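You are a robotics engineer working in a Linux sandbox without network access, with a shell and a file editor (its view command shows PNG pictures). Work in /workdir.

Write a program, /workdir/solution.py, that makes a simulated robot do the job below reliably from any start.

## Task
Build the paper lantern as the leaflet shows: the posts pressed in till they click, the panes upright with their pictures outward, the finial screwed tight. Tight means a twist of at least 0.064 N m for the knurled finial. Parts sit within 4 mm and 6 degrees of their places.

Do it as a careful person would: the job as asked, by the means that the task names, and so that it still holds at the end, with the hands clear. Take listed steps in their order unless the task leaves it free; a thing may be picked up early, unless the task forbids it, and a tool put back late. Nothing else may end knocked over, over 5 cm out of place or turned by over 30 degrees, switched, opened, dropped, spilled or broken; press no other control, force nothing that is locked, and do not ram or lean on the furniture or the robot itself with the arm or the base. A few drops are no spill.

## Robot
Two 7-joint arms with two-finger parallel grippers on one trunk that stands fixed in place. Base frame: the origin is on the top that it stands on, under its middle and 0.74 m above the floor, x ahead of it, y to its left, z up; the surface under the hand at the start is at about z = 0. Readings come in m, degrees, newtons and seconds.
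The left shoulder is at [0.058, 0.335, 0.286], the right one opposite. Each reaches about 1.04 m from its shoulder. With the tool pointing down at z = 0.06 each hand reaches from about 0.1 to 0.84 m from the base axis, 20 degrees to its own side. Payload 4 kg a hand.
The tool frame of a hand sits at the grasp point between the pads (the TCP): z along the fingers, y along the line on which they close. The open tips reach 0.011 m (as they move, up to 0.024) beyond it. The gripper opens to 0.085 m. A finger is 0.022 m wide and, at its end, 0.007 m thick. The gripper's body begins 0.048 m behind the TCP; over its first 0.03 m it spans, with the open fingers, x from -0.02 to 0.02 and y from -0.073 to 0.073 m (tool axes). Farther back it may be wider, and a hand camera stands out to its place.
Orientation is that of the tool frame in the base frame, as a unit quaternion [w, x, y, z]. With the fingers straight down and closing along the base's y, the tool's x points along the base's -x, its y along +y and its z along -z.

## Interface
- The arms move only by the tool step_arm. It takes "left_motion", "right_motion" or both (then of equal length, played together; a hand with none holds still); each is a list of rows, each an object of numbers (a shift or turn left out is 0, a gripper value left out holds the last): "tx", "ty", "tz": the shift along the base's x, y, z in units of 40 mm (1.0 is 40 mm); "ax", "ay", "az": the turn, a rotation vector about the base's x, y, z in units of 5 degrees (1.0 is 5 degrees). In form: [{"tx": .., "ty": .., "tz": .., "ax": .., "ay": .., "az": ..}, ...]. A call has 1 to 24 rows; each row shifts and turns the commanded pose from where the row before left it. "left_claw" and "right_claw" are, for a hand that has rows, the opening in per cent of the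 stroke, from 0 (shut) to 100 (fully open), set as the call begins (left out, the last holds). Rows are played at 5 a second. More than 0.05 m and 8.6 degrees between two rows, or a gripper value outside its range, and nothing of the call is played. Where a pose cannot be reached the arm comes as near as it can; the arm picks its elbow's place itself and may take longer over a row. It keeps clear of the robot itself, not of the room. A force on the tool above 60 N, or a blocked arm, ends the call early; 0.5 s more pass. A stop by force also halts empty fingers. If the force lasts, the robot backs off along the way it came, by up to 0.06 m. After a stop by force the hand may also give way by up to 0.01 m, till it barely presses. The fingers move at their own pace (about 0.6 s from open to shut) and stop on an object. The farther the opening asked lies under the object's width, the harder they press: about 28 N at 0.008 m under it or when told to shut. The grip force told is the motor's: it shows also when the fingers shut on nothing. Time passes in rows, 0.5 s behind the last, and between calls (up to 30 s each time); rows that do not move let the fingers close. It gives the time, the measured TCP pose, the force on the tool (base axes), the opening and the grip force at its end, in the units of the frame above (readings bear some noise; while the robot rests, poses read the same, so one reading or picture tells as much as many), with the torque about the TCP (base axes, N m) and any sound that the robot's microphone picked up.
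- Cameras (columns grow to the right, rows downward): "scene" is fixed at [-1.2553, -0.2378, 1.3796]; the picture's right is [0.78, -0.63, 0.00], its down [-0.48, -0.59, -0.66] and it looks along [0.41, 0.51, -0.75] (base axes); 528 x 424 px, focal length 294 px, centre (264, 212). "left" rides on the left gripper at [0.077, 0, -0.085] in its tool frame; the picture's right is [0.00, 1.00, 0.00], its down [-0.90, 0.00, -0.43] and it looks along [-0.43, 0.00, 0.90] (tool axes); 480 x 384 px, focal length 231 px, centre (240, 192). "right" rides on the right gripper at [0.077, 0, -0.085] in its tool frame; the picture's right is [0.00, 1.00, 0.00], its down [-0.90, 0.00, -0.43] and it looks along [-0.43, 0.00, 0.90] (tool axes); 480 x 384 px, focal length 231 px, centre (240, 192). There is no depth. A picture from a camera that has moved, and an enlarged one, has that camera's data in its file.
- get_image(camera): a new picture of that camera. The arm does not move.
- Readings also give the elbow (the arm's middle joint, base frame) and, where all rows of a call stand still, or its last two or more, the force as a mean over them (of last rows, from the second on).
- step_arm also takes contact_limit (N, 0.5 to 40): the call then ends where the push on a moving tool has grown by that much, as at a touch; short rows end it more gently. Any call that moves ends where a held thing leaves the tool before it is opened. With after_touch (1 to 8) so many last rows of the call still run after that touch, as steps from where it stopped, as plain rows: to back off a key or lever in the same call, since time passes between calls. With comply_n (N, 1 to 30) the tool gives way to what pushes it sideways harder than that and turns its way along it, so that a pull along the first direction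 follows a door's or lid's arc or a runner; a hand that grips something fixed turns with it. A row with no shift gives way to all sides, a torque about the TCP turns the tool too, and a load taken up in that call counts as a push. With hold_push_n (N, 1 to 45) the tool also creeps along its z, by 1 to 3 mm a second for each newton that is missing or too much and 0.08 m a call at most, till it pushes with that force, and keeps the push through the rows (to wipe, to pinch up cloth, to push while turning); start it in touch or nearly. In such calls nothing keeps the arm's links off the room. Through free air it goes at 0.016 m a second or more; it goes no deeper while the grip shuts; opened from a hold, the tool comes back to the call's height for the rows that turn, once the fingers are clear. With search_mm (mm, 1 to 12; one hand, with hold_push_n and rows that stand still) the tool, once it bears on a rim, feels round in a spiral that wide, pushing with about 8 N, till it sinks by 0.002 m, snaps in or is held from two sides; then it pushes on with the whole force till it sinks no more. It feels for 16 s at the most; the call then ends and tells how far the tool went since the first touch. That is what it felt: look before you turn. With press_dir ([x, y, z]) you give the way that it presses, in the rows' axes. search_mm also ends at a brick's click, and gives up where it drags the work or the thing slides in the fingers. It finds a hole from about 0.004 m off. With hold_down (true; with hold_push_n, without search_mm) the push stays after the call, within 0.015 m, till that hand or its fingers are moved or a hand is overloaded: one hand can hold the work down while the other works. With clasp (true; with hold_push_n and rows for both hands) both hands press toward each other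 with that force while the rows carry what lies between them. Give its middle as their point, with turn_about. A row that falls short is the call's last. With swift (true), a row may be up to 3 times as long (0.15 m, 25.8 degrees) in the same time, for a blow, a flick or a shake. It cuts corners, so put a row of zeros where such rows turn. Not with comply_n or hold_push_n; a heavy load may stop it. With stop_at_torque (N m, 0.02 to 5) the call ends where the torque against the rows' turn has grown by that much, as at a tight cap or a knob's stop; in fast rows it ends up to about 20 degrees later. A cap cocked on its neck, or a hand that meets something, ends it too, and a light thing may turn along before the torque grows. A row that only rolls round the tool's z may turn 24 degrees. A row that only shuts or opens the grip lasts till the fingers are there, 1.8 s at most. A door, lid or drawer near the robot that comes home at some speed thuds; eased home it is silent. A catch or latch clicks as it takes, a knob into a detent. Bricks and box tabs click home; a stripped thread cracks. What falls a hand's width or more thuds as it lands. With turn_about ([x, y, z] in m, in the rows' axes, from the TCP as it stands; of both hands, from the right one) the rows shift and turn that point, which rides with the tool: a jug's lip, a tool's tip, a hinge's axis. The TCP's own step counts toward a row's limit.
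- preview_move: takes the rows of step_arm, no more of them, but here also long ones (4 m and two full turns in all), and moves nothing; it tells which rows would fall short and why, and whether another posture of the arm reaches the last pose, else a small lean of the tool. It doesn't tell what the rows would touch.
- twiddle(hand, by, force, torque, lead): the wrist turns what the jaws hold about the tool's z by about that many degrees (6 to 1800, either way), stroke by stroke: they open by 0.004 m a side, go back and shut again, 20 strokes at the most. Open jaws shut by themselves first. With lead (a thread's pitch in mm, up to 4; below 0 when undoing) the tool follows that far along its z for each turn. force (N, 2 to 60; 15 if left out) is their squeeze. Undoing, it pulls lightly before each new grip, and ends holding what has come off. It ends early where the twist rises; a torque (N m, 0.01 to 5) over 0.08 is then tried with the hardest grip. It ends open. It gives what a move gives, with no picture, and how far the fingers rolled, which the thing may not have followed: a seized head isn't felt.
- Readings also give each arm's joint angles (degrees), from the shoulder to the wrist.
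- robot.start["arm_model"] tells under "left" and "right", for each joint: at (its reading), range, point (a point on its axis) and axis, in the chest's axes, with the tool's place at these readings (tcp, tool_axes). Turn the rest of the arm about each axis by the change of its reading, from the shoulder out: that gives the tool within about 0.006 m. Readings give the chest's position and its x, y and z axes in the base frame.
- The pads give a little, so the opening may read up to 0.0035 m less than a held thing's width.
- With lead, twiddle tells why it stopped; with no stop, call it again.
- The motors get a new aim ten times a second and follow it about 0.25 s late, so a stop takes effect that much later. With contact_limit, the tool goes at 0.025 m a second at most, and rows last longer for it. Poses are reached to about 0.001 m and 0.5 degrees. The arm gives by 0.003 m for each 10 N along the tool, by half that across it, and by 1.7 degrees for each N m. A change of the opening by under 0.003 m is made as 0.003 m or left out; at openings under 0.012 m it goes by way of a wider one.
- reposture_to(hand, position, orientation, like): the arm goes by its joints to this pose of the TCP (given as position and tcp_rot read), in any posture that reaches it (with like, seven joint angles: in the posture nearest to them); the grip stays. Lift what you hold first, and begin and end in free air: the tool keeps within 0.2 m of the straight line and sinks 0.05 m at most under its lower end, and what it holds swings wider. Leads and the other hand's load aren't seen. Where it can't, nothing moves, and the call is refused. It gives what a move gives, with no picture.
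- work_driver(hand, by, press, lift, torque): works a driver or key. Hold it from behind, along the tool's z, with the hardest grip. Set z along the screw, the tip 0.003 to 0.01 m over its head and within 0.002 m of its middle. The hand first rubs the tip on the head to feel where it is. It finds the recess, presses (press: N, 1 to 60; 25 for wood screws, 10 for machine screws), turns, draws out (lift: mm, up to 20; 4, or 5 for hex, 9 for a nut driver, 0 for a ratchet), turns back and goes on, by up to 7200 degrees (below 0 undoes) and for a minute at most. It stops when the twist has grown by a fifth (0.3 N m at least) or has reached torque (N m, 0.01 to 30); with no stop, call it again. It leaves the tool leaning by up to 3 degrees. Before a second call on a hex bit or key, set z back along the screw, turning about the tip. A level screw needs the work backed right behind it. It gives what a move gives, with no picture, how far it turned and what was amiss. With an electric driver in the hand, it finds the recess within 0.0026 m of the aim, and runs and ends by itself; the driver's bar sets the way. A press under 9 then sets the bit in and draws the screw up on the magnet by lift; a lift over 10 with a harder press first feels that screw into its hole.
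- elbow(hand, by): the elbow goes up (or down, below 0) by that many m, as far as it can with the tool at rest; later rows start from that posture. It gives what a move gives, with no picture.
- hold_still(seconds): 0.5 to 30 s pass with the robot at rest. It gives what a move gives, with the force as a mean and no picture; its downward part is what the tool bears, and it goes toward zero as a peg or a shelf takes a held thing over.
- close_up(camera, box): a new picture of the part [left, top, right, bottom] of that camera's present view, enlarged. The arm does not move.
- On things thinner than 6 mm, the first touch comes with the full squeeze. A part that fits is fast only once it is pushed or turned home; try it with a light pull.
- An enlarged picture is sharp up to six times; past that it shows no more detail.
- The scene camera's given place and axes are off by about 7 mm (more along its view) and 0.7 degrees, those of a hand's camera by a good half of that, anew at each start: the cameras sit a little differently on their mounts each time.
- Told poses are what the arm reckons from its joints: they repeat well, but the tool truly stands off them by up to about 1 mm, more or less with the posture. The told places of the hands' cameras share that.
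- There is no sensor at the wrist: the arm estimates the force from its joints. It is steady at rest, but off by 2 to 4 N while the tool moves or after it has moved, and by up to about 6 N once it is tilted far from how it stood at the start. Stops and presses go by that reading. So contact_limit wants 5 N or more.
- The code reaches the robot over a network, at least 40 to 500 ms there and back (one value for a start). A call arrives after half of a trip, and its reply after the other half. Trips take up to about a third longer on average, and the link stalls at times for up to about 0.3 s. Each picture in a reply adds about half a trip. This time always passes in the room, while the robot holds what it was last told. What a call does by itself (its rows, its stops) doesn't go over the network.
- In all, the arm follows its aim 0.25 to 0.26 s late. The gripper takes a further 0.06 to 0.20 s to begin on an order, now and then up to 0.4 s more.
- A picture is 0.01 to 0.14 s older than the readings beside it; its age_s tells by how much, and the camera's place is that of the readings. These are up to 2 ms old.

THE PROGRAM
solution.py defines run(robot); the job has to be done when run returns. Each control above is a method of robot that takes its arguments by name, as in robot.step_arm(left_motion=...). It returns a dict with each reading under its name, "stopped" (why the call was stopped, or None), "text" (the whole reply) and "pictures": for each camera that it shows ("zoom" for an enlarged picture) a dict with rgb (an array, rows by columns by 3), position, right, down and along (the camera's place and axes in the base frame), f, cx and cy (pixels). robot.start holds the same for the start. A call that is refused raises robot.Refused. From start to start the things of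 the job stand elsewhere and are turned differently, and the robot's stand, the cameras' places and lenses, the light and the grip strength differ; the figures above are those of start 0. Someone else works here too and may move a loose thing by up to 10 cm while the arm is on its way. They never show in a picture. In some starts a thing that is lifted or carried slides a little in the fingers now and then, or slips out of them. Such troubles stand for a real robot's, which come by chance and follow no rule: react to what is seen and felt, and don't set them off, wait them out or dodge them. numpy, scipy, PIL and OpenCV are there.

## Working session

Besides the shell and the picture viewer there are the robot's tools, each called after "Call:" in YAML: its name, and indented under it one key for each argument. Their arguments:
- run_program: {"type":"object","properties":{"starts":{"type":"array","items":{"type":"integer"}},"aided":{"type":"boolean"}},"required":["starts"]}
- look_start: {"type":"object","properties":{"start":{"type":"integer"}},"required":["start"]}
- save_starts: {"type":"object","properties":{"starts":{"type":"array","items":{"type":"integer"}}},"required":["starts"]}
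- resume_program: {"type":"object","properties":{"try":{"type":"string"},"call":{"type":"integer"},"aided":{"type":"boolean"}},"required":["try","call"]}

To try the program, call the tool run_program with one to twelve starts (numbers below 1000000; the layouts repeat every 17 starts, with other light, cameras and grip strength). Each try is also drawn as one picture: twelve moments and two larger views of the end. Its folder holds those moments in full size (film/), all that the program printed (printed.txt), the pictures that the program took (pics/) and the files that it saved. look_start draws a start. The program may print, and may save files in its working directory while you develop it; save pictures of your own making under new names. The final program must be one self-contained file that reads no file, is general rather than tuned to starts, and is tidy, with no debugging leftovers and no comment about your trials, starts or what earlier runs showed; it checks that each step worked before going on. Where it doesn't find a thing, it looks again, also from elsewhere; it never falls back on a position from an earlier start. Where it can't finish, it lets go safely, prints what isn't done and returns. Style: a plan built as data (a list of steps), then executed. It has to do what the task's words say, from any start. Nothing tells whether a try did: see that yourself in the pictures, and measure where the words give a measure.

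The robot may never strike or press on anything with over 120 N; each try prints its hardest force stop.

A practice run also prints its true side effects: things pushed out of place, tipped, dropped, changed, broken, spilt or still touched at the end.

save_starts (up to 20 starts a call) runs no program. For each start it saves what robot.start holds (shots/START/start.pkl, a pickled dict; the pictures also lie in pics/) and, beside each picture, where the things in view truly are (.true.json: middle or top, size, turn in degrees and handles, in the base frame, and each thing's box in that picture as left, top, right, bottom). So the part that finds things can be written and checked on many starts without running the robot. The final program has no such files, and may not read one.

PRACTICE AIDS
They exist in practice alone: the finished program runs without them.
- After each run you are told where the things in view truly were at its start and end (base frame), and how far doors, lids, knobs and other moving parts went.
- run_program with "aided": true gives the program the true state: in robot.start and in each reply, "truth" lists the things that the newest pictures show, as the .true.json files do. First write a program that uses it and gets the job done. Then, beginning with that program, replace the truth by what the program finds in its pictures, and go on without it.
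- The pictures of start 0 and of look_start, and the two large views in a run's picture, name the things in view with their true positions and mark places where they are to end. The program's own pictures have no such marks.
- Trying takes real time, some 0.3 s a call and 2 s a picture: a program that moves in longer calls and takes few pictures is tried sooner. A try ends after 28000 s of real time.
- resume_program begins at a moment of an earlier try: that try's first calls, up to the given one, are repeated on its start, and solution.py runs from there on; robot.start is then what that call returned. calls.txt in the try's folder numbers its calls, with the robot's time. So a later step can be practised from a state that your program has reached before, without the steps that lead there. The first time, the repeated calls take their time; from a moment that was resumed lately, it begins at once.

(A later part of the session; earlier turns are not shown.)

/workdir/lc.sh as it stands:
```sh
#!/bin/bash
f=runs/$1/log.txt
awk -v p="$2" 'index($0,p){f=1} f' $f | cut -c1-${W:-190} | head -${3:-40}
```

```bash
cd /workdir && sed -n 401,780p src/50_job.py; cat build.sh ed.py; wc -l devtail.py
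```

```text
            unknowns = [Unknown(self.base, (2, 2, 0.5, 0.1, 0.1, 0.7), shift(*anchor.middle))]
            unknowns += [Unknown(view, (1, 1, 1, 0.1, 0.1, 0.1), roam=2) for view in views[1:]]
            unknowns += [Unknown(part, (3, 0.5, 3, 0.4, 3, 0.5), np.eye(4), roam=1.3)]
            support = fit(views, [part, *marks], unknowns, self.known(), 12 * MM)
            return support[part] - 2 * slide, min(support[part], max(support[mark] for mark in marks))

        starts = [inverse(hand.pose) @ raised(hand.pose @ taken, slide * MM) for slide in (0, -8, 8, -16, -24)]
        return best_outcome([part, self.base, *views], starts, trial)[1]

    def line_up(self, hand, place, entry):
        """Brings the held part over its place, which it enters at a height, and measures both."""
        part = hand.held

        def above(height):
            return raised(self.base.world @ place, height) @ inverse(part.pose)

        top = max(thing.extent[:, 2].max() for thing in [self.base, *self.load(self.base)])
        high = max(top - place[2, 3], entry) + 0.035
        for _ in range(4):
            self.must_travel(hand, above(high))
            anchor, marks = self.anchor()
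            view = hand.look(np.vstack([anchor.extent, part.extent]))
            unknown = Unknown(self.base, (3, 3, 0, 0, 0, 1.5))
            if max(fit([view], marks, [unknown], self.known(), 10 * MM).values()) > GOOD_FIT:
                break
            unknown.set(np.zeros(6))
            self.find_lantern()
        for _ in range(3):
            if hand.feel(above(entry + 0.015), step=5 * MM, force=8.0):
                hand.move(raised(hand.aim, 0.012), step=5 * MM)
            hand.play([STILL])
            points = self.surroundings(part, place)
            views = [hand.look(points)] + self.watch(hand, points, [hand.pose[:3, 1], -hand.pose[:3, 1]])
            if self.measure(hand, views) < GOOD_FIT:
                raise Trouble(f"the {part.name} and its place are not seen clearly")
            distance, angle = gap(hand.pose, above(entry + 0.015))
            if distance < 5 * MM and angle < 3:
                return

    def steer(self, hand, goal, tolerance):
        """Moves the held part's foot exactly to a pose."""
        hand.resync()
        tool = goal @ inverse(hand.held.pose)
        hand.move(tool, step=5 * MM)
        hand.home_in(tool, hand.held.pose[:3, 3], tolerance)

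    def lower(self, hand, *goals, step=3 * MM, force=6.0):
        """Leads the held part through poses until it touches something."""
        return hand.feel(*(goal @ inverse(hand.held.pose) for goal in goals), step=step, force=force)

    def height_over(self, part, seat):
        return part.world[2, 3] - seat[2, 3]

    # ------------------------------------------------------------ seating it

    def seat_post(self, hand, seat):
        part, clicks = hand.held, self.rig.clicks
        self.steer(hand, raised(seat, 14.5 * MM), 0.5 * MM)
        self.lower(hand, raised(seat, -1 * MM))
        for force, options in ((8, {}), (12, {"search_mm": 3})):
            if self.rig.clicks == clicks and self.height_over(part, seat) > 8 * MM:
                hand.press(force, **options)
        if self.rig.clicks == clicks:
            if self.height_over(part, seat) > 7 * MM:
                raise Trouble("the post does not find its socket")
            hand.press(20, [STILL] * 8)
        if self.rig.clicks > clicks:
            self.clicked.add(part)

    def push_home(self, post):
        """Presses on a post's top with the shut fingers, for more force than a grip can pass on."""
        top = apply(post.world, [0, 0, post.corners[:, 2].max()])
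        hand, clicks = min(self.rig.hands, key=lambda hand: np.linalg.norm(hand.pose[:3, 3] - top)), self.rig.clicks
        goal = moved(plumb(hand.pose), top + tip_reach(0.0) * UP - hand.pose[:3, 3])
        self.must_travel(hand, raised(goal, 0.04))
        hand.move(raised(goal, 0.015), step=0.02, opening=0.0)
        hand.feel(raised(goal, -2 * MM))
        for force in (30, 38, 45):
            if self.rig.clicks == clicks:
                hand.press(force, [STILL] * 8)
        if self.rig.clicks > clicks:
            self.clicked.add(post)
        hand.move(raised(goal, 0.05), step=0.02)

    def seat_plainly(self, hand, seat, entry):
        """Sets a part down into or onto its seat."""
        part = hand.held
        self.steer(hand, raised(seat, entry + 3 * MM), 0.6 * MM)
        self.lower(hand, raised(seat, -2 * MM), step=2 * MM, force=5.0)
        if self.height_over(part, seat) > 0.5 * entry:
            hand.press(6)
        if self.height_over(part, seat) > 0.6 * entry:
            raise Trouble(f"the {part.name} rests on the rim of its seat")

    def seat_pane(self, hand, seat):
        """Dips one corner of the pane into its groove, leans it in there, and lowers the rest."""
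        part = hand.held
        corner = shift(y=part.corners[:, 1].max())

        def slanted(sideways, height):
            return seat @ shift(y=sideways * MM, z=height * MM) @ corner @ turn(x=-4) @ inverse(corner)

        self.steer(hand, slanted(-1.2, 110), 0.5 * MM)
        way = [slanted(-1.2, 101.5), slanted(1.0, 101.5), slanted(0.8, 95), raised(seat, 85 * MM)]
        if not self.lower(hand, *way, step=2 * MM, force=7.0):
            self.lower(hand, raised(seat, -2 * MM), step=5 * MM, force=8.0)
        if 2 * MM < self.height_over(part, seat) < 90 * MM:
            hand.press(8, [STILL] * 10)
        if self.height_over(part, seat) > 0.025:
            raise Trouble(f"the {part.name} sticks in the grooves")

    def seat_finial(self, hand, seat):
        """Feels the top of the stud with the finial's rim, then finds where it sinks below that."""
        def height(x, y):
            goal = moved(seat, (turn(z=azimuth(hand.pose[:3, 1])) @ [y, x, 0, 0])[:3] * MM)
            if self.height_over(hand.held, goal) < 5 * MM:
                hand.move(raised(hand.aim, 4 * MM), step=2 * MM)
            self.steer(hand, raised(goal, 7 * MM), 0.4 * MM)
            self.lower(hand, raised(goal, -4 * MM), step=2 * MM, force=5.0)
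            hand.press(6, [STILL] * 6)
            return hand.pose[2, 3]

        stud = height(0, 7)
        if not any(height(x, y) < stud - 1.5 * MM for x, y in ((0, 0), (2, 0), (-2, 0), (0, 2), (0, -2))):
            raise Trouble("the finial does not go onto its stud")

    def let_go(self, hand, seat, carrier):
        """Leaves the held part on the lantern or the table and draws the fingers clear of it."""
        part, hand.held = hand.held, None
        part.pose, part.carrier = seat, None
        part.attach(carrier)
        hand.set_opening(part.grasp.width + RELEASE)
        hand.resync()
        lowest = apply(hand.pose, gripper_dots(round(hand.opening / MM))[0])[:, 2].min()
        hand.move(raised(hand.aim, max(part.extent[:, 2].max() + 0.03 - lowest, 0.05)), step=0.015)

    def close_views(self, part):
        along = part.world[:3, 0] * isinstance(part, Pane)
        return self.tour(self.nearest_hand(part.middle), [part], (0.3, 0.3), (-25, -10), along=along)

    def seen_in_place(self, part, views):
        """Fits a part on the lantern to the views; tells whether they show it."""
        marks = [self.base] + [post for post in self.posts if post.carrier is self.base and post is not part]
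        unknowns = [Unknown(self.base, (1.5, 1.5, 0.5, 0.1, 0.1, 0.7))]
        unknowns += [Unknown(view, (1, 1, 1, 0.1, 0.1, 0.1)) for view in views[1:]]
        unknowns += [Unknown(part, (1.5, 1.5, 2, 1.5, 1.5, 0 if part.period == 1 else 2))]
        if views and fit(views, [part, *marks], unknowns, self.known(), 8 * MM)[part] > GOOD_FIT:
            if not isinstance(part, Pane):
                return True
            if self.shows_top(part, views):
                self.read_picture(part, views)
                return True
        for unknown in unknowns:
            unknown.set(np.zeros(6))
        return False

    def confirm(self, part, place):
        """Checks by eye that a part sits in its place; in doubt from two more sides."""
        def sits(views):
            part.pose = place
            if not self.seen_in_place(part, views):
                return None
            distance, angle = gap(part.pose, place)
            return distance < SEAT_TOLERANCE[0] and angle < SEAT_TOLERANCE[1]

        points = np.vstack([part.extent, self.surroundings(part, place)])
        hands = sorted(self.rig.hands, key=lambda hand: np.linalg.norm(hand.pose[:3, 3] - part.middle))
        if not part.presumed and sits([hand.look(points, 1.25) for hand in hands]):
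            return
        verdict = sits(self.close_views(part))
        if verdict is None:
            self.find_lantern()
            verdict = sits(self.close_views(part))
        if not verdict:
            part.forget() if verdict is None else part.attach(None)
            raise Trouble(f"the {part.name} does not sit in its place")

    def transfer(self, part, places, entry, seat):
        """Takes a part to one of some places on the lantern, seats it there and lets go of it."""
        def targets():
            return [] if part.doubtful else [self.base.world @ place for place in places]

        def price(target):
            tool = target @ inverse(part.pose)
            return self.unease(part.holder, tool) + gap(target, part.world)[1] / 200

        target = min(targets(), key=price) if part.ready else None
        if target is None or price(target) == math.inf:
            target = self.take(part, part.grasps, targets)
        hand, place = part.holder, inverse(self.base.world) @ target
        self.line_up(hand, place, entry)
        seat(hand, self.base.world @ place)
        self.let_go(hand, self.base.world @ place, self.base)

    def regroove(self, pane):
        """Stands a pane in any free grooves, either way round, to take it anew from there."""
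        free = [place for place in PANE_PLACES.values()
                if all(gap(place, part.pose)[0] > 0.02 for part in self.load(self.base))]
        self.transfer(pane, free + [place @ turn(z=180) for place in free], PANE_ENTRY, self.seat_pane)
        pane.attach(None)

    def improve(self, part):
        """Brings a part into a better position to be taken, by the simplest means that serves."""
        means = [self.regroove] if isinstance(part, Pane) else []
        means += [self.hand_round if part.passing else self.rearrange]
        means += [self.drag_clear] if part.carrier is None else []
        for action in means:
            with contextlib.suppress(NoGrasp):
                action(part)
                return
        if part.holder:
            self.put_away(part.holder)
        else:
            part.forget()
        raise Trouble(f"no hand gets at the {part.name}")

    def install(self, part, place, entry, seat):
        """Brings a part to its place; by way of another one if no grasp suits both ends."""
        if part.lost_near(self.base.world @ place):
            # It is looked for by turns right in its place and all around.
            part.presumed = not part.presumed
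            if part.presumed:
                part.pose, part.carrier = place, self.base
                return
        angles = [0] if isinstance(part, Pane) else range(0, 360, max(part.period, 30))
        places = [place @ turn(z=angle) for angle in angles]
        if part.holder and not part.ready:
            self.hold_out(part)
        for _ in range(5):
            with contextlib.suppress(NoGrasp):
                self.transfer(part, places, entry, seat)
                return
            self.improve(part)
        raise Trouble(f"no hand can bring the {part.name} to its place")

    def put_in_place(self, part, place, entry, seat=None):
        if part.carrier is not self.base:
            self.install(part, place, entry, seat or functools.partial(self.seat_plainly, entry=entry))
        self.confirm(part, place)

    # ------------------------------------------------------------ the steps

    def read_posts(self):
        self.read_rack(*self.racks()[0])

    def read_panes(self):
        self.read_rack(*self.racks()[1])

    def stand_finial_up(self):
        if self.finial.holder:
            self.put_away(self.finial.holder)
        if self.finial.pose is None or not self.inspect(self.finial):
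            self.locate(self.finial)
        for _ in range(5):
            if not self.finial.upright:
                self.improve(self.finial)
        if not self.finial.upright:
            raise Trouble("the finial does not stay standing")

    def fit_post(self, index):
        post = self.posts[index]
        if post.carrier is not self.base:
            self.install(post, SOCKETS[index], 12 * MM, self.seat_post)
        if post not in self.clicked:
            self.confirm(post, SOCKETS[index] @ shift(z=1 * MM))
            self.push_home(post)
        if post not in self.clicked:
            raise Trouble("the post has not clicked")
        post.pose = SOCKETS[index]

    def fit_tea_light(self):
        self.put_in_place(self.tea_light, TEA_LIGHT_PLACE, 6 * MM)

    def fit_pane(self, picture, side):
        self.put_in_place(self.panes[picture], PANE_PLACES[side], PANE_ENTRY, self.seat_pane)

    def fit_roof(self):
        self.put_in_place(self.roof, ROOF_PLACE, 8 * MM)
        # From above, the lantern is now to be told by its roof.
        self.base.solids.append(placed(self.roof.solids[0], self.roof.pose))
        self.base.paint = self.roof.paint

    def fit_finial(self):
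        self.put_in_place(self.finial, self.roof.pose @ FINIAL_LOOSE, 3 * MM, self.seat_finial)

    def tighten_finial(self):
        finial = self.finial
        if finial.carrier is not self.base:
            self.fit_finial()
        hand, _, _ = self.approach(finial, finial.steep_grasps, lambda: [finial.world])
        stops = []
        while len(stops) < 12 and stops[-2:] != [True, True]:
            reply = self.rig.call("twiddle", hand=hand.name, by=60 if any(stops[-1:]) else 360,
                                  lead=1.0, force=15, torque=TIGHT)
            stops.append("torque asked" in str(reply["stopped"]))
        hand.resync()
        hand.move(raised(hand.aim, 0.06), step=0.015)
        self.confirm(finial, self.roof.pose @ FINIAL_HOME)
        if stops[-2:] != [True, True]:
            raise Trouble("the finial does not get tight")

    def stand_clear(self):
        for hand in self.rig.hands:
            self.park(hand)

    def recover(self):
        """After trouble: forgets a part that has slipped out, and lifts the hands into free air."""
        for hand in self.rig.hands:
            hand.resync()
            if hand.held and not hand.holds(hand.held.grasp):
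                hand.held.forget()
                hand.held = None
            other = self.rig.other(hand)
            if other.held and gap(hand.pose, other.pose)[0] < 0.2:
                hand.move(hand.aim @ shift(z=-HOVER), step=0.015)
            lowest = (hand.held.extent if hand.held else hand.pose[None, :3, 3] - 0.025 * UP)[:, 2].min()
            if lowest < 0.16:
                self.rise(hand, 0.16 - lowest)

    def give_up(self):
        """Sets down what the hands hold and takes them away."""
        with contextlib.suppress(Trouble):
            self.recover()
        for hand, action in itertools.product(self.rig.hands, (self.put_away, self.put_straight_down)):
            with contextlib.suppress(Trouble):
                if hand.held:
                    action(hand)
        self.stand_clear()


PLAN = [
    ("finding the parts", Job.take_stock),
    ("calibrating the left camera", Job.calibrate, "left"),
    ("calibrating the right camera", Job.calibrate, "right"),
    ("finding the posts", Job.read_posts),
    ("standing the finial up", Job.stand_finial_up),
    *((f"pressing in post {index + 1}", Job.fit_post, index) for index in range(4)),
    ("setting in the tea light", Job.fit_tea_light),
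    ("finding the panes", Job.read_panes),
    ("sliding in the house pane", Job.fit_pane, "house", "back"),
    ("sliding in the moon pane", Job.fit_pane, "moon", "left"),
    ("sliding in the tree pane", Job.fit_pane, "tree", "right"),
    ("sliding in the star pane", Job.fit_pane, "star", "front"),
    ("putting on the roof", Job.fit_roof),
    ("putting on the finial", Job.fit_finial),
    ("screwing the finial tight", Job.tighten_finial),
    ("standing clear", Job.stand_clear),
]
ATTEMPTS, BUMPS = 10, 3


def carry_out(job, name, action, *arguments):
    """Tries a step until it works; tells whether it did."""
    for attempt in range(ATTEMPTS):
        try:
            if attempt:
                job.recover()
            action(job, *arguments)
            return True
        except Trouble as trouble:
            print(f"{name}: {trouble}")
            if job.rig.bumps >= BUMPS:
                break
    return False


def run(robot):
    job = Job(robot)
    for index, step in enumerate(PLAN):
        if not carry_out(job, *step):
            carry_out(job, "letting go", Job.give_up)
            print("Not done:", "; ".join(name for name, *_ in PLAN[index:]))
            return
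    print("The lantern is built.")
#!/bin/bash
# build.sh [final]
cd /workdir
if [ "$1" = final ]; then cat src/*.py > solution.py; else cat src/*.py devtail.py $@ > solution.py; fi
python3 -c "import ast;ast.parse(open('solution.py').read())" && (python3 -m pyflakes solution.py 2>/dev/null | head); wc -l solution.py
def sub(f,a,b,n=1):
    s=open(f).read(); assert s.count(a)>=1,(f,a)
    if n==1: assert s.count(a)==1,(f,a,s.count(a))
    open(f,'w').write(s.replace(a,b))
H,S,V,A,W,J=['src/%s.py'%n for n in('00_head','10_shapes','20_sight','30_hand','40_scene','50_job')]
115 devtail.py
```

```bash
cd /workdir && cat devtail.py; grep -n "sticks" runs/026_start195/log.txt; ls runs/026_start195 | head -20
```

```text
# ================= development logging (not part of the final program)
import pickle as _pk, os as _os, time as _time, traceback as _tb
_LOG=open('log.txt','w'); _J=[None]; _N=[0]; _TR={}
def _p(*a): print(*a,file=_LOG,flush=True)
def _ps(T): return '(%.1f %.1f %.1f|y%.1f t%.1f)'%(*(T[:3,3]*1000),azimuth(T[:3,0]),angle_between(T[:3,2],UP))
def _t(): return 't%.0f'%_J[0].rig.reply['time'] if _J[0] else ''
class _Proxy:
    def __init__(s,r): s._r=r; s.start=r.start; s.Refused=r.Refused; s.n=0
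    def __getattr__(s,k):
        f=getattr(s._r,k)
        def g(**a):
            s.n+=1
            r=f(**a)
            for t in r.get('truth') or []: _TR.setdefault(t['name'],{})[s.n]=_TR.get(t['name'],{}).get(s.n,[])+[t]
            if k=='preview_move':
                if 'fall short' in r['text']: _p('      #%d preview:'%s.n,r['text'].replace('\n',' ').replace(' (1 is at the shoulder)','').replace('hand would fall short','')[:110])
            elif k not in('get_image','close_up'):
                h='left' if 'left_motion' in a or a.get('hand')=='left' else 'right'
                extra=' | '.join(l for l in r['text'].split('\n') if not l.startswith(('left','right','chest','truth','time')))
                opt={k_:(round(v,1) if isinstance(v,float) else v) for k_,v in a.items() if 'motion' not in k_ and k_!='press_dir'}
                _p('      #%d t%.1f %s %s n%d %s P%s F%s w%.1f/%.0f J%s %s'%(s.n,r['time'],k[:4],h[0],len(a.get(h+'_motion',[])),opt or '',np.round(np.array(r[h+'_position'])*1000,1).tolist(),r[h+'_wrist_force'],r[h+'_grip_width']*1000,r[h+'_grasp_force'],','.join('%.0f'%v for v in r[h+'_joint angles']),extra[:420]))
            return r
        return g
def _draw(view,things,others):
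    im=view.rgb[...,::-1].astype(np.uint8).copy()
    for t in things:
        o=Outline(view,t,[u for u in dict.fromkeys([*things,*others]) if u is not t],3*MM)
        if o.count:
            for p,w in zip(o.pixels,o.match(.4*MM)[1]):
                x,y=np.rint(p).astype(int); im[y:y+2,x:x+2]=(0,255,0) if w>.2 else (255,0,255)
    return cv2.rotate(im,cv2.ROTATE_180)
def _plain(f): return None if f is None else f.world
_fit=fit
def fit(views,things,unknowns,others=(),reach=6*MM,slack=.8*MM):
    _N[0]+=1; t0=_time.process_time()
    _os.makedirs('fits',exist_ok=True)
    sup=_fit(views,things,unknowns,others,reach,slack)
    _p('   fit%03d %s'%(_N[0],_t()),' '.join('%s %.2f %s'%(t.name,sup[t],_ps(t.world) if i==0 else '') for i,t in enumerate(things)),'|',' '.join('%s%s'%(getattr(u.frame,'name',type(u.frame).__name__)[:5],(u.value*u.spread).round(1).tolist()) for u in unknowns if u.spread.max()>.45).replace(', ',',').replace('-0.0','0').replace('0.0','0'),'cpu%.1f'%(_time.process_time()-t0))
    try: cv2.imwrite('fits/%03d.jpg'%_N[0],np.hstack([_draw(v,things,others) for v in views[:4]]),[1,92])
    except Exception as e: _p('draw failed',e)
    return sup
_ms=Job.measure
def _measure(self,hand,views):
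    global fit
    keep=fit; rec=[]
    def quiet(*a,**k):
        r=_fit(*a,**k); rec.append('%.2f'%r[hand.held]); return r
    fit=quiet
    try: r=_ms(self,hand,views)
    finally: fit=keep
    _N[0]+=1; part=hand.held; marks=self.anchor()[1]; o,sp=difference(inverse(part.grasp.pose),part.pose)
    _p('   meas%03d %s'%(_N[0],_t()),part.name,'%.2f'%r,_ps(part.world),'/'.join(rec),'inhand',(o*1000).round(1).tolist(),sp.round(1).tolist(),'base',_ps(self.base.pose),'views',len(views))
    cv2.imwrite('fits/%03d.jpg'%_N[0],np.hstack([_draw(v,[part,*marks],self.known()) for v in views[:4]]),[1,92])
    return r
Job.measure=_measure
_td=Workplace.track_down
def _track(self,part,views,centre,radius,*a):
    global fit
    keep=fit; fit=_fit; t0=_time.process_time()
    try: r=_td(self,part,views,centre,radius,*a)
    finally: fit=keep
    _N[0]+=1; ok=part.pose is not None
    _p('   track%03d %s'%(_N[0],_t()),part.name,'%.2f'%r,ok and _ps(part.world),ok and (part.middle*1000).round(),'r%.2f views %d call %d cpu%.1f'%(radius,len(views),self.rig.robot.n,_time.process_time()-t0),'true',[(t['centre'],t.get('tilt')) for k,h in _TR.items() if part.name.split()[-1] in k and part.name.split()[0] in k and 'rack' not in k and h for t in h[max(h)] if t.get('tilt',0)>5])
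    cv2.imwrite('fits/%03d.jpg'%_N[0],np.hstack([_draw(v,[part]*ok,self.known()) for v in views[:4]]),[1,92])
    return r
Workplace.track_down=_track
def _noted(name):
    f=getattr(Job,name)
    def g(self,x,*a):
        _p('  >',name,getattr(x,'name',''),_t()); r=f(self,x,*a)
        if name=='read_picture': _p('   snow doubtful',x.doubtful,_ps(x.world))
        return r
    setattr(Job,name,g)
for _n in('drag_clear','hand_round','present','regroove','rearrange','put_away','read_picture'): _noted(_n)
_search=search
def search(views,thing,rest,centre,radius,others):
    r=_search(views,thing,rest,centre,radius,others); _p('   search',thing.name,_ps(r[0]),'%.2f'%r[1]); return r
_carry=carry_out
def carry_out(job,name,action,*a):
    _J[0]=job; _p('STEP',name,_t(),'call',job.rig.robot.n)
    st={}
    for i,t in enumerate([job.base,job.leaflet,job.post_rack,job.pane_rack,*job.parts]):
        st[i]=(t.pose,None if t.carrier is None else t.carrier.name)
    _pk.dump(dict(things=st,hands=[(h.lens.pose,h.table_tint,h.mount) for h in job.rig.hands],start={k:v for k,v in job.rig.robot.start.items() if k=='arm_model'},call=job.rig.robot.n),open('state_%02d.pkl'%([s[0] for s in _PLAN]+['letting go']).index(name),'wb'))
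    return _carry(job,name,action,*a)
_PLAN=list(PLAN)
_cg=Job.grasp_plans
def _choose(self,part,grasps,places):
    t0=_time.process_time()
    for r in _cg(self,part,grasps,places):
        g=r[1].pose
        _p('   grasp',part.name,r[0].name,'pick',_ps(part.world@g),'strain %.2f'%r[0].strain(part.world@g),'place',_ps(r[2]@g),'strain %.2f'%r[0].strain(r[2]@g),'cpu%.1f'%(_time.process_time()-t0)); yield r
Job.grasp_plans=_choose
_hi=Hand.home_in
def _home(self,goal,point,tol):
    m0=apply(goal,point)-apply(self.pose,point); _hi(self,goal,point,tol)
    _p('   home_in',(m0*1000).round(1),'->',((apply(goal,point)-apply(self.pose,point))*1000).round(1),'ang %.2f'%gap(goal,self.pose)[1])
Hand.home_in=_home
_ch=Terrain.chart
def _chart(self,views,things):
    _ch(self,views,things)
    im=np.dstack([self.bare*160,self.clutter*200+self.bare*90,np.minimum(self.height*800,255)]).astype(np.uint8)
    for t in things+_J[0].rig.stand: im[t.distance(self.grid+.012*UP)<0]=255
    cv2.imwrite('terrain.png',cv2.resize(im.transpose(1,0,2)[::-1,::-1],None,fx=2,fy=2,interpolation=0))
Terrain.chart=_chart
_ti=Trouble.__init__
def _tinit(self,*a): Exception.__init__(self,*a); _p('   TROUBLE',_t(),*a)
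Trouble.__init__=_tinit
_run=run
def run(robot):
    try: _run(_Proxy(robot))
    finally:
        _p('END',_t()); _pk.dump(_TR,open('truth.pkl','wb'))
355:   TROUBLE t570 the tree pane sticks in the grooves
calls.txt
film
film.png
fits
log.txt
pics
printed.txt
solution.py
state_00.pkl
state_01.pkl
state_02.pkl
state_03.pkl
state_04.pkl
state_05.pkl
state_06.pkl
state_07.pkl
state_08.pkl
state_09.pkl
state_10.pkl
state_11.pkl
```

```bash
cd /workdir && W=190 ./lc.sh 026_start195 'STEP sliding in the tree' 75
```

```text
STEP sliding in the tree pane t536 call 327
   grasp tree pane right pick (252.8 301.4 104.5|y71.6 t164.5) strain 0.00 place (303.8 54.7 127.0|y-179.9 t165.1) strain 0.40 cpu1.1
      #329 t541.2 step l n13  P[370.3, 570.5, 420.7] F[-0.3, -0.1, 0.3] w16.0/0 J-73,15,-50,73,13,96,-65 
      #331 t546.2 step r n21 {'right_claw': 28.7} P[251.3, 284.0, 173.0] F[-0.7, -1.2, -0.5] w24.5/0 J55,46,-32,72,24,54,-15 
   fit068 t546 tree pane 0.94 (246.2 305.4 5.1|y-17.8 t3.9) | tree [0.7,0.8,0.1,0,-0.1,-0.5] cpu0.0
      #333 t547.6 step r n3  P[251.1, 289.2, 148.6] F[-1.2, -0.6, 0.0] w24.5/0 J56,47,-30,73,25,50,-16 
      #334 t550.2 step r n10 {'contact_limit': 9.0} P[252.5, 301.4, 104.4] F[-0.7, -0.3, -0.1] w24.5/0 J57,52,-28,73,26,46,-17 
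   home_in [-0.6 -0.5  0.2] -> [-0.6 -0.5  0.2] ang 0.25
   fit069 t550 tree pane 0.95 (247.0 305.1 5.1|y-17.3 t3.3) | tree [-0.3,0,0,0,0.6,0.5] cpu0.0
      #336 t552.1 step r n4 {'right_claw': 0.0} P[252.5, 301.4, 104.7] F[-0.5, 0.6, 1.5] w2.4/35 J57,52,-29,73,26,46,-17 
      #338 t553.8 step r n5  P[246.0, 303.3, 134.7] F[-0.6, -0.2, -1.5] w2.4/35 J60,49,-28,71,28,51,-19 
      #340 t558.5 step r n19  P[304.4, 54.2, 268.9] F[-0.9, -1.3, -0.7] w2.4/35 J16,45,-70,76,27,88,99 
   fit070 t558 base 0.79 (299.5 98.8 1.3|y-0.3 t0.1) post 0.69  post 0.61  post 0.86  post 0.73  | base[-1.7,-0.7,0,0,0,-0.5] cpu0.1
      #342 t560.3 step r n5 {'contact_limit': 8.0} P[301.7, 53.7, 249.4] F[-0.7, -1.1, -0.9] w2.4/35 J16,46,-69,79,27,84,98 
      #343 t561.1 step r n1  P[301.8, 53.8, 249.0] F[-0.8, -1.0, -0.7] w2.4/34 J16,46,-69,79,27,84,98 
      #346 t563.9 step l n9 {'left_claw': 100.0} P[335.7, 250.0, 367.1] F[0.4, 1.3, 1.3] w84.8/0 J-73,4,-63,101,-24,88,-67 
   meas071 t564 tree pane 0.88 (298.0 53.6 147.2|y89.2 t0.1) 0.85/0.91/0.86/0.66/0.61 inhand [0.9, -0.4, 2.5] [0.1, 0.2, 0.3] base (299.1 99.0 1.9|y-0.4 t0.2) views 2
      #348 t566.6 step r n3  P[297.1, 54.5, 242.6] F[-1.7, -1.5, -0.7] w2.4/35 J17,44,-68,82,29,82,96 
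   home_in [ 0.3  0.2 -0. ] -> [ 0.3  0.2 -0. ] ang 0.26
      #349 t569.7 step r n19 {'contact_limit': 7.0} P[295.1, 54.7, 232.0] F[-1.0, -0.9, 0.3] w2.4/35 J17,44,-68,84,30,80,96 stopped in row 13 (right hand): the force on the tool changed by a
   TROUBLE t570 the tree pane sticks in the grooves
      #351 t571.2 step r n4  P[293.1, 54.4, 263.5] F[-0.5, -0.6, -1.8] w2.4/35 J17,43,-69,80,28,84,97 
      #353 t572.3 step r n2  P[302.8, 54.7, 272.7] F[-1.3, -0.3, -1.9] w2.4/34 J16,44,-69,76,26,88,99 
   fit072 t572 base 0.84 (299.0 98.9 1.9|y-0.3 t0.2) post 0.75  post 0.56  post 0.87  post 0.82  | base[-0.1,-0.1,0,0,0,0.1] cpu0.1
      #355 t574.1 step r n5 {'contact_limit': 8.0} P[302.5, 54.3, 251.7] F[-1.1, 0.0, -0.5] w2.4/35 J16,46,-68,79,27,85,99 
      #356 t574.9 step r n1  P[303.4, 54.6, 252.0] F[-1.1, -0.2, -1.1] w2.4/35 J16,46,-68,78,27,85,99 
   meas073 t575 tree pane 0.86 (299.6 54.1 154.4|y89.6 t0.2) 0.86/0.67/0.86/0.61/0.61 inhand [1.8, -0.8, -1.9] [0.0, 0.2, 0.1] base (299.1 98.8 1.9|y-0.2 t0.3) views 2
      #359 t578.1 step r n4  P[297.6, 55.4, 238.1] F[-1.3, -0.9, -1.9] w2.4/35 J17,44,-67,83,29,81,96 
   home_in [ 0.2 -0.   0.1] -> [ 0.2 -0.   0.1] ang 0.21
      #360 t582.5 step r n19 {'contact_limit': 7.0} P[302.0, 55.4, 210.6] F[-2.5, -0.6, 0.2] w2.4/35 J17,48,-66,82,29,80,98 
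      #361 t586.6 step r n18 {'contact_limit': 8.0} P[302.3, 54.8, 125.1] F[-1.1, -0.2, 3.0] w2.4/35 J18,54,-62,89,34,69,96 
      #362 t588.4 step r n4 {'right_claw': 19.3} P[302.4, 54.8, 123.9] F[-1.4, 0.3, 0.4] w16.0/0 J18,54,-61,89,34,69,96 
      #363 t590.2 step r n6  P[302.4, 55.2, 188.8] F[-2.5, -1.0, -1.0] w16.0/0 J17,50,-66,84,31,77,97 
   fit074 t590 tree pane 0.95 (299.5 53.1 26.7|y89.8 t0.6) base 0.86  post 0.70  post 0.92  post 0.89  post 0.77  | base[0.3,0.1,-0.2,0.1,-0.1,0.3] View[0.9,-0.5,-0.5,-0.3,0.1,-0.2] tree [0,
  > read_picture tree pane t590
   snow doubtful False (299.5 53.1 26.7|y89.8 t0.6)
STEP sliding in the star pane t590 call 365
   grasp star pane left pick (353.9 394.1 105.2|y-106.8 t177.9) strain 0.28 place (254.8 98.8 127.9|y-89.9 t179.8) strain 0.00 cpu0.7
      #367 t597.3 step r n24  P[347.6, -375.5, 347.5] F[-1.6, -1.2, 0.1] w16.0/0 J-75,-11,-52,105,-11,77,21 
      #368 t600.3 step r n12  P[368.8, -571.7, 420.0] F[-1.8, 0.0, -0.9] w16.0/0 J-73,16,-51,74,14,96,-65 
      #370 t605.8 step l n24 {'left_claw': 28.7} P[350.0, 387.4, 182.5] F[-0.9, 1.2, 1.2] w24.5/0 J-67,55,-105,124,56,82,40 
      #371 t606.8 step l n2 {'left_claw': 28.7} P[351.2, 393.6, 174.8] F[-0.5, 0.1, 0.8] w24.5/0 J-68,59,-106,124,58,83,48 
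   fit075 t607 star pane 0.94 (358.8 393.6 5.4|y-17.3 t3.9) | star [0.5,-0.4,0,0,1.8,-0.5] cpu0.0
      #373 t608.2 step l n3  P[348.7, 395.2, 150.1] F[-0.5, 0.3, 0.8] w24.5/0 J-68,61,-104,128,62,80,46 
      #374 t610.8 step l n10 {'contact_limit': 9.0} P[351.7, 395.4, 104.7] F[-0.3, 0.1, 0.2] w24.5/0 J-66,65,-97,132,70,76,42 
   home_in [ 0.5 -0.3  0.4] -> [ 0.5 -0.3  0.4] ang 0.37
   fit076 t611 star pane 0.95 (358.8 393.6 5.4|y-17.3 t4.0) | star [0.1,0,0,0,0.1,0] cpu0.0
      #376 t613.0 step l n4 {'left_claw': 0.0} P[352.1, 395.4, 104.7] F[1.4, -0.5, 0.2] w2.4/35 J-66,65,-97,132,70,76,42 
      #378 t614.7 step l n5  P[358.1, 394.0, 135.3] F[-0.5, 0.0, 0.4] w2.4/35 J-64,62,-99,125,62,82,46 
      #380 t617.7 step l n11  P[255.1, 98.0, 270.7] F[0.1, 0.6, 1.9] w2.4/35 J-20,24,-92,110,26,72,9 
   fit077 t618 base 0.84 (300.1 99.3 1.7|y0.5 t0.2) post 0.74  post 0.83  post 0.83  post 0.73  | base[0.7,0.4,0,0,0,0.4] cpu0.1
      #382 t619.6 step l n5 {'contact_limit': 8.0} P[255.2, 99.7, 249.5] F[0.4, 0.7, 0.8] w2.4/35 J-17,25,-89,113,27,69,8 
      #383 t620.4 step l n1  P[255.4, 99.6, 249.8] F[0.3, 0.6, 0.6] w2.4/34 J-17,25,-89,113,27,69,8 
      #386 t626.2 step r n24 {'right_claw': 100.0} P[190.1, -110.1, 417.6] F[-1.6, -2.0, -0.4] w85.2/0 J-42,-25,-69,88,-14,105,68 
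      #387 t629.2 step r n12 {'right_claw': 100.0} P[109.6, 100.6, 416.1] F[-1.2, -0.7, -1.3] w85.2/0 J-49,-28,-108,68,-14,96,115 
   meas078 t629 star pane 0.80 (255.5 98.0 151.9|y0.6 t0.5) 0.80/0.67/0.81/0.58/0.56 inhand [1.6, -0.2, -2.1] [-0.0, 0.5, -0.1] base (300.1 99.1 2.0|y0.2 t0.2) views 2
      #389 t632.5 step l n4  P[255.6, 105.7, 238.3] F[0.3, -0.4, 1.2] w2.4/35 J-24,26,-93,117,28,64,9 
   home_in [ 0.  -0.1  0.1] -> [ 0.  -0.1  0.1] ang 0.21
      #390 t636.9 step l n19 {'contact_limit': 7.0} P[255.8, 99.2, 209.8] F[-0.8, 0.3, 0.6] w2.4/35 J-11,27,-82,117,31,63,4 
      #391 t641.4 step l n18 {'contact_limit': 8.0} P[255.7, 99.5, 124.8] F[-0.1, 0.7, 1.6] w2.4/34 J2,34,-67,126,43,49,-7 stopped in row 18 (left hand): the force on the tool changed by as 
      #392 t643.0 step l n4 {'left_claw': 19.3} P[255.7, 99.5, 124.8] F[-0.2, 0.4, 1.1] w16.0/0 J2,34,-67,126,43,49,-7 
      #393 t644.8 step l n6  P[255.9, 99.5, 187.3] F[-0.3, 0.1, 1.0] w16.0/0 J-8,28,-78,120,33,59,3 
   fit079 t645 star pane 0.74 (253.6 99.2 27.0|y0.4 t0.9) base 0.64  post 0.36  post 0.84  post 0.88  post 0.84  | base[0,0.2,-0.1,0,0,0] View[1.2,0.2,-1.2,-0.1,-0.3,0.2] star [-1.6,0,-1.1,0
  > read_picture star pane t645
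   snow doubtful False (253.6 99.2 27.0|y0.4 t0.9)
STEP putting on the roof t645 call 395
   grasp roof right pick (419.7 -112.2 56.5|y90.0 t180.0) strain 0.04 place (300.5 99.6 182.4|y90.1 t179.8) strain 0.00 cpu0.3
      #397 t651.4 step l n24  P[366.4, 550.9, 410.0] F[-0.4, 0.6, 0.3] w16.0/0 J-84,18,-69,77,18,95,-66 
      #398 t652.4 step l n2  P[370.4, 569.5, 418.9] F[-0.6, 0.7, 0.9] w16.0/0 J-81,20,-67,73,20,98,-72 
      #399 t656.2 repo l n0 {'hand': 'left', 'position': [0.37, 0.57, 0.42], 'orientation': [-0.0123407149398269, 0.7069990853988242, 0.7069990853988243, 0.0123407149398269], 'like': [-35.66
      #401 t659.7 step r n13 {'right_claw': 63.5} P[419.8, -112.2, 125.7] F[-2.3, -1.0, 0.2] w54.4/0 J-109,-46,-110,106,-48,65,106 
   fit080 t660 roof 0.95 (421.8 -115.8 0.7|y1.0 t0.0) | roof[2.1,-3.6,0.7,0,0,1.0] cpu0.1
      #403 t661.1 step r n3  P[421.2, -116.2, 101.6] F[-2.7, -0.5, -0.8] w54.4/0 J-111,-48,-113,107,-51,62,110 
      #404 t663.5 step r n9 {'contact_limit': 9.0} P[421.0, -116.1, 56.4] F[-0.7, -1.3, -1.3] w54.4/0 J-114,-52,-117,109,-56,57,114 
      #405 t664.5 step r n2  P[422.0, -116.0, 57.6] F[-1.3, -1.2, -1.1] w54.4/0 J-114,-52,-117,109,-56,57,114 
```

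```bash
cd /workdir && awk 'length>100 {c++} END {print c}' src/*.py; python3 - <<'E'
import ast,re,collections,glob
s=''.join(open(f).read() for f in sorted(glob.glob('src/*.py')))
t=ast.parse(s)
words=collections.Counter(re.findall(r'[A-Za-z_][A-Za-z_0-9]*',s))
for n in ast.walk(t):
    if isinstance(n,(ast.FunctionDef,ast.ClassDef)) and words[n.name]<2: print('unused def',n.name)
    if isinstance(n,(ast.Import,ast.ImportFrom)):
        for a in n.names:
            if words[(a.asname or a.name)]<2: print('unused import',a.name)
    if isinstance(n,ast.Attribute) and isinstance(n.ctx,ast.Store) and words[n.attr]<2: print('unused attr',n.attr)
for n in t.body:
    if isinstance(n,ast.Assign):
        for x in ast.walk(n):
            if isinstance(x,ast.Name) and isinstance(x.ctx,ast.Store) and words[x.id]<2: print('unused const',x.id)
for f in ast.walk(t):
    if isinstance(f,ast.FunctionDef):
        st={x.id for x in ast.walk(f) if isinstance(x,ast.Name) and isinstance(x.ctx,ast.Store)}|{a.arg for a in f.args.args}
        ld={x.id for x in ast.walk(f) if isinstance(x,ast.Name) and isinstance(x.ctx,ast.Load)}
        for v in st-ld-{'_','self'}: print('unused local',f.name,v)
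E
grep -n twid runs/026_start195/log.txt | cut -c1-520 | tail -3; which black autopep8 yapf flake8; python3 -m pip list 2>/dev/null | wc -l
```

```text
106
unused local carve log
479:      #479 t910.1 twid l n0 {'hand': 'left', 'by': 360, 'lead': 1.0, 'force': 15, 'torque': 0.1} P[300.7, 101.6, 203.8] F[0.4, 0.3, 1.4] w35.2/0 J-13,40,-89,114,43,70,149 fingers rolled: 360.0 | strokes: 3
480:      #480 t948.8 twid l n0 {'hand': 'left', 'by': 360, 'lead': 1.0, 'force': 15, 'torque': 0.1} P[300.9, 100.9, 204.5] F[0.2, -0.6, 1.6] w35.2/0 J-12,27,-75,115,31,60,97 fingers rolled: 324.0 | strokes: 4 | stopped: the twist at the wrist rose to the torque asked for
481:      #481 t960.1 twid l n0 {'hand': 'left', 'by': 60, 'lead': 1.0, 'force': 15, 'torque': 0.1} P[300.9, 100.7, 204.5] F[0.4, 0.1, 1.4] w35.2/0 J-12,28,-77,115,32,60,102 fingers rolled: 2.0 | strokes: 2 | stopped: the twist at the wrist rose to the torque asked for
0which: no black in (/usr/local/sbin:/usr/local/bin:/usr/sbin:/usr/bin:/sbin:/bin)
which: no autopep8 in (/usr/local/sbin:/usr/local/bin:/usr/sbin:/usr/bin:/sbin:/bin)
which: no yapf in (/usr/local/sbin:/usr/local/bin:/usr/sbin:/usr/bin:/sbin:/bin)
which: no flake8 in (/usr/local/sbin:/usr/local/bin:/usr/sbin:/usr/bin:/sbin:/bin)
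```

```bash
cd /workdir && awk 'length>100 {print FILENAME":"FNR": "length}' src/*.py | sed 's/src\///' | awk -F: '{a[$1]=a[$1]" "$2"("$3+0")"} END {for (k in a) print k, a[k]}'; cat my/x_drop.py my/d1.py my/d2.py; cat chk.py
```

```text
10_shapes.py  30(105) 31(114) 63(106) 126(105) 185(110) 186(105)
30_hand.py  78(109) 81(110) 89(103) 222(104)
20_sight.py  89(106) 169(101) 207(118) 227(101) 231(101) 249(103) 255(107) 260(107) 273(107) 277(114) 293(116) 306(103) 308(110) 323(118) 324(101) 333(113) 402(101) 424(107) 469(110) 472(107) 474(115) 498(112) 504(114)
50_job.py  25(102) 73(101) 175(103) 181(101) 202(108) 215(108) 220(105) 252(104) 257(103) 270(101) 280(115) 281(108) 283(107) 285(104) 288(101) 290(114) 328(122) 340(102) 345(114) 367(121) 388(111) 405(102) 407(111) 433(105) 449(101) 473(116) 501(103) 524(106) 539(101) 543(109) 567(103) 599(103) 638(103) 716(105) 724(103)
40_scene.py  25(120) 27(104) 39(102) 43(102) 50(109) 57(103) 126(103) 129(110) 132(104) 133(102) 134(102) 161(109) 195(105) 211(102) 270(111) 274(104) 289(106) 294(115) 310(108) 331(111) 363(105) 367(103) 376(104) 381(112) 391(114) 418(122) 421(117) 422(120) 425(127) 437(116) 444(106) 449(106) 459(108) 461(103) 465(104) 467(107) 472(105) 479(119)

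# ---- practice harness: opens the claw in mid carry, to exercise the recovery code
_rng=[None]; _todo=[None]
_lu=Job.line_up
def _line_up(self,hand,place,entry):
    if _rng[0] is None:
        _rng[0]=np.random.default_rng(int(self.rig.robot.start['pictures']['scene']['rgb'].sum())+_SEED)
        r=_rng[0]; panes=list(self.panes.values())
        _todo[0]=[self.posts[i] for i in r.permutation(4)[:_DROPS.get('post',0)]]+[panes[i] for i in r.permutation(4)[:_DROPS.get('pane',0)]]
        _todo[0]+=[p for p in(self.tea_light,self.roof,self.finial) if r.random()<_DROPS.get(p.name,0)]
    if hand.held in _todo[0]:
        _todo[0].remove(hand.held); hand.drop_at=_rng[0].random()
    return _lu(self,hand,place,entry)
Job.line_up=_line_up
_pl=Hand.play
def _play(self,rows,opening=None,**o):
    share=getattr(self,'drop_at',None)
    if share is None or not self.held: return _pl(self,rows,opening,**o)
    self.drop_at=None; n=int(share*len(rows))
    if n: _pl(self,rows[:n])
    _p('   DROP',self.held.name,_ps(self.held.world),'share %.2f'%share)
    self.rig.call('step_arm',**{self.name+'_motion':(rows[n:n+1]+[STILL]*2),self.name+'_claw':min(100,100*(self.held.grasp.width+.014)/STROKE)})
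    return _pl(self,[STILL]*4,0.0)
Hand.play=_play
_SEED=0; _DROPS={'post':2,'pane':2}
_SEED=0; _DROPS={'pane':1,'tea light':1,'roof':1,'finial':1}
# chk.py RUN : judge the tries of a run from their logged truth
import sys,glob,pickle,numpy as np,re,os
def wrap(a,p=360): return (a+p/2)%p-p/2
for d in sorted(glob.glob('runs/%s_start*'%sys.argv[1])):
    L=open(d+'/log.txt').read(); T=pickle.load(open(d+'/truth.pkl','rb'))
    last=lambda n:T[n][max(T[n])] if n in T else None
    b=last('lantern base'); out=[]
    if b:
        b=b[0]; c=np.array(b['centre']); yaw=b['yaw']
        R=np.array([[np.cos(np.radians(yaw+90)),-np.sin(np.radians(yaw+90)),0],[np.sin(np.radians(yaw+90)),np.cos(np.radians(yaw+90)),0],[0,0,1]])
        for n,p,y in(('star pane',(-.045,0,.078),0),('tree pane',(0,-.045,.078),90),('house pane',(.045,0,.078),180),('moon pane',(0,.045,.078),-90),('battery tea light',(0,0,.039),None),('lantern roof',(0,0,.153),None),('knurled finial',(0,0,.188),None)):
            t=last(n)[0]; e=np.linalg.norm(np.array(t['centre'])-c*[1,1,0]-R@p)
            if e>.003 or t.get('tilt',0)>4 or (y is not None and abs(wrap(t['yaw']-yaw-y))>4): out.append('%s e%.0f y%s t%s'%(n,e*1000,t['yaw'],t.get('tilt')))
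    tr=[l.split(None,2)[2][:60] for l in L.split('\n') if 'TROUBLE' in l and 'no hand can take' not in l]
    print(os.path.basename(d),'L%d'%(int(d.split('start')[1])%17),re.findall(r'END (\S+)',L),'OK' if not out else out,tr[:6])
```

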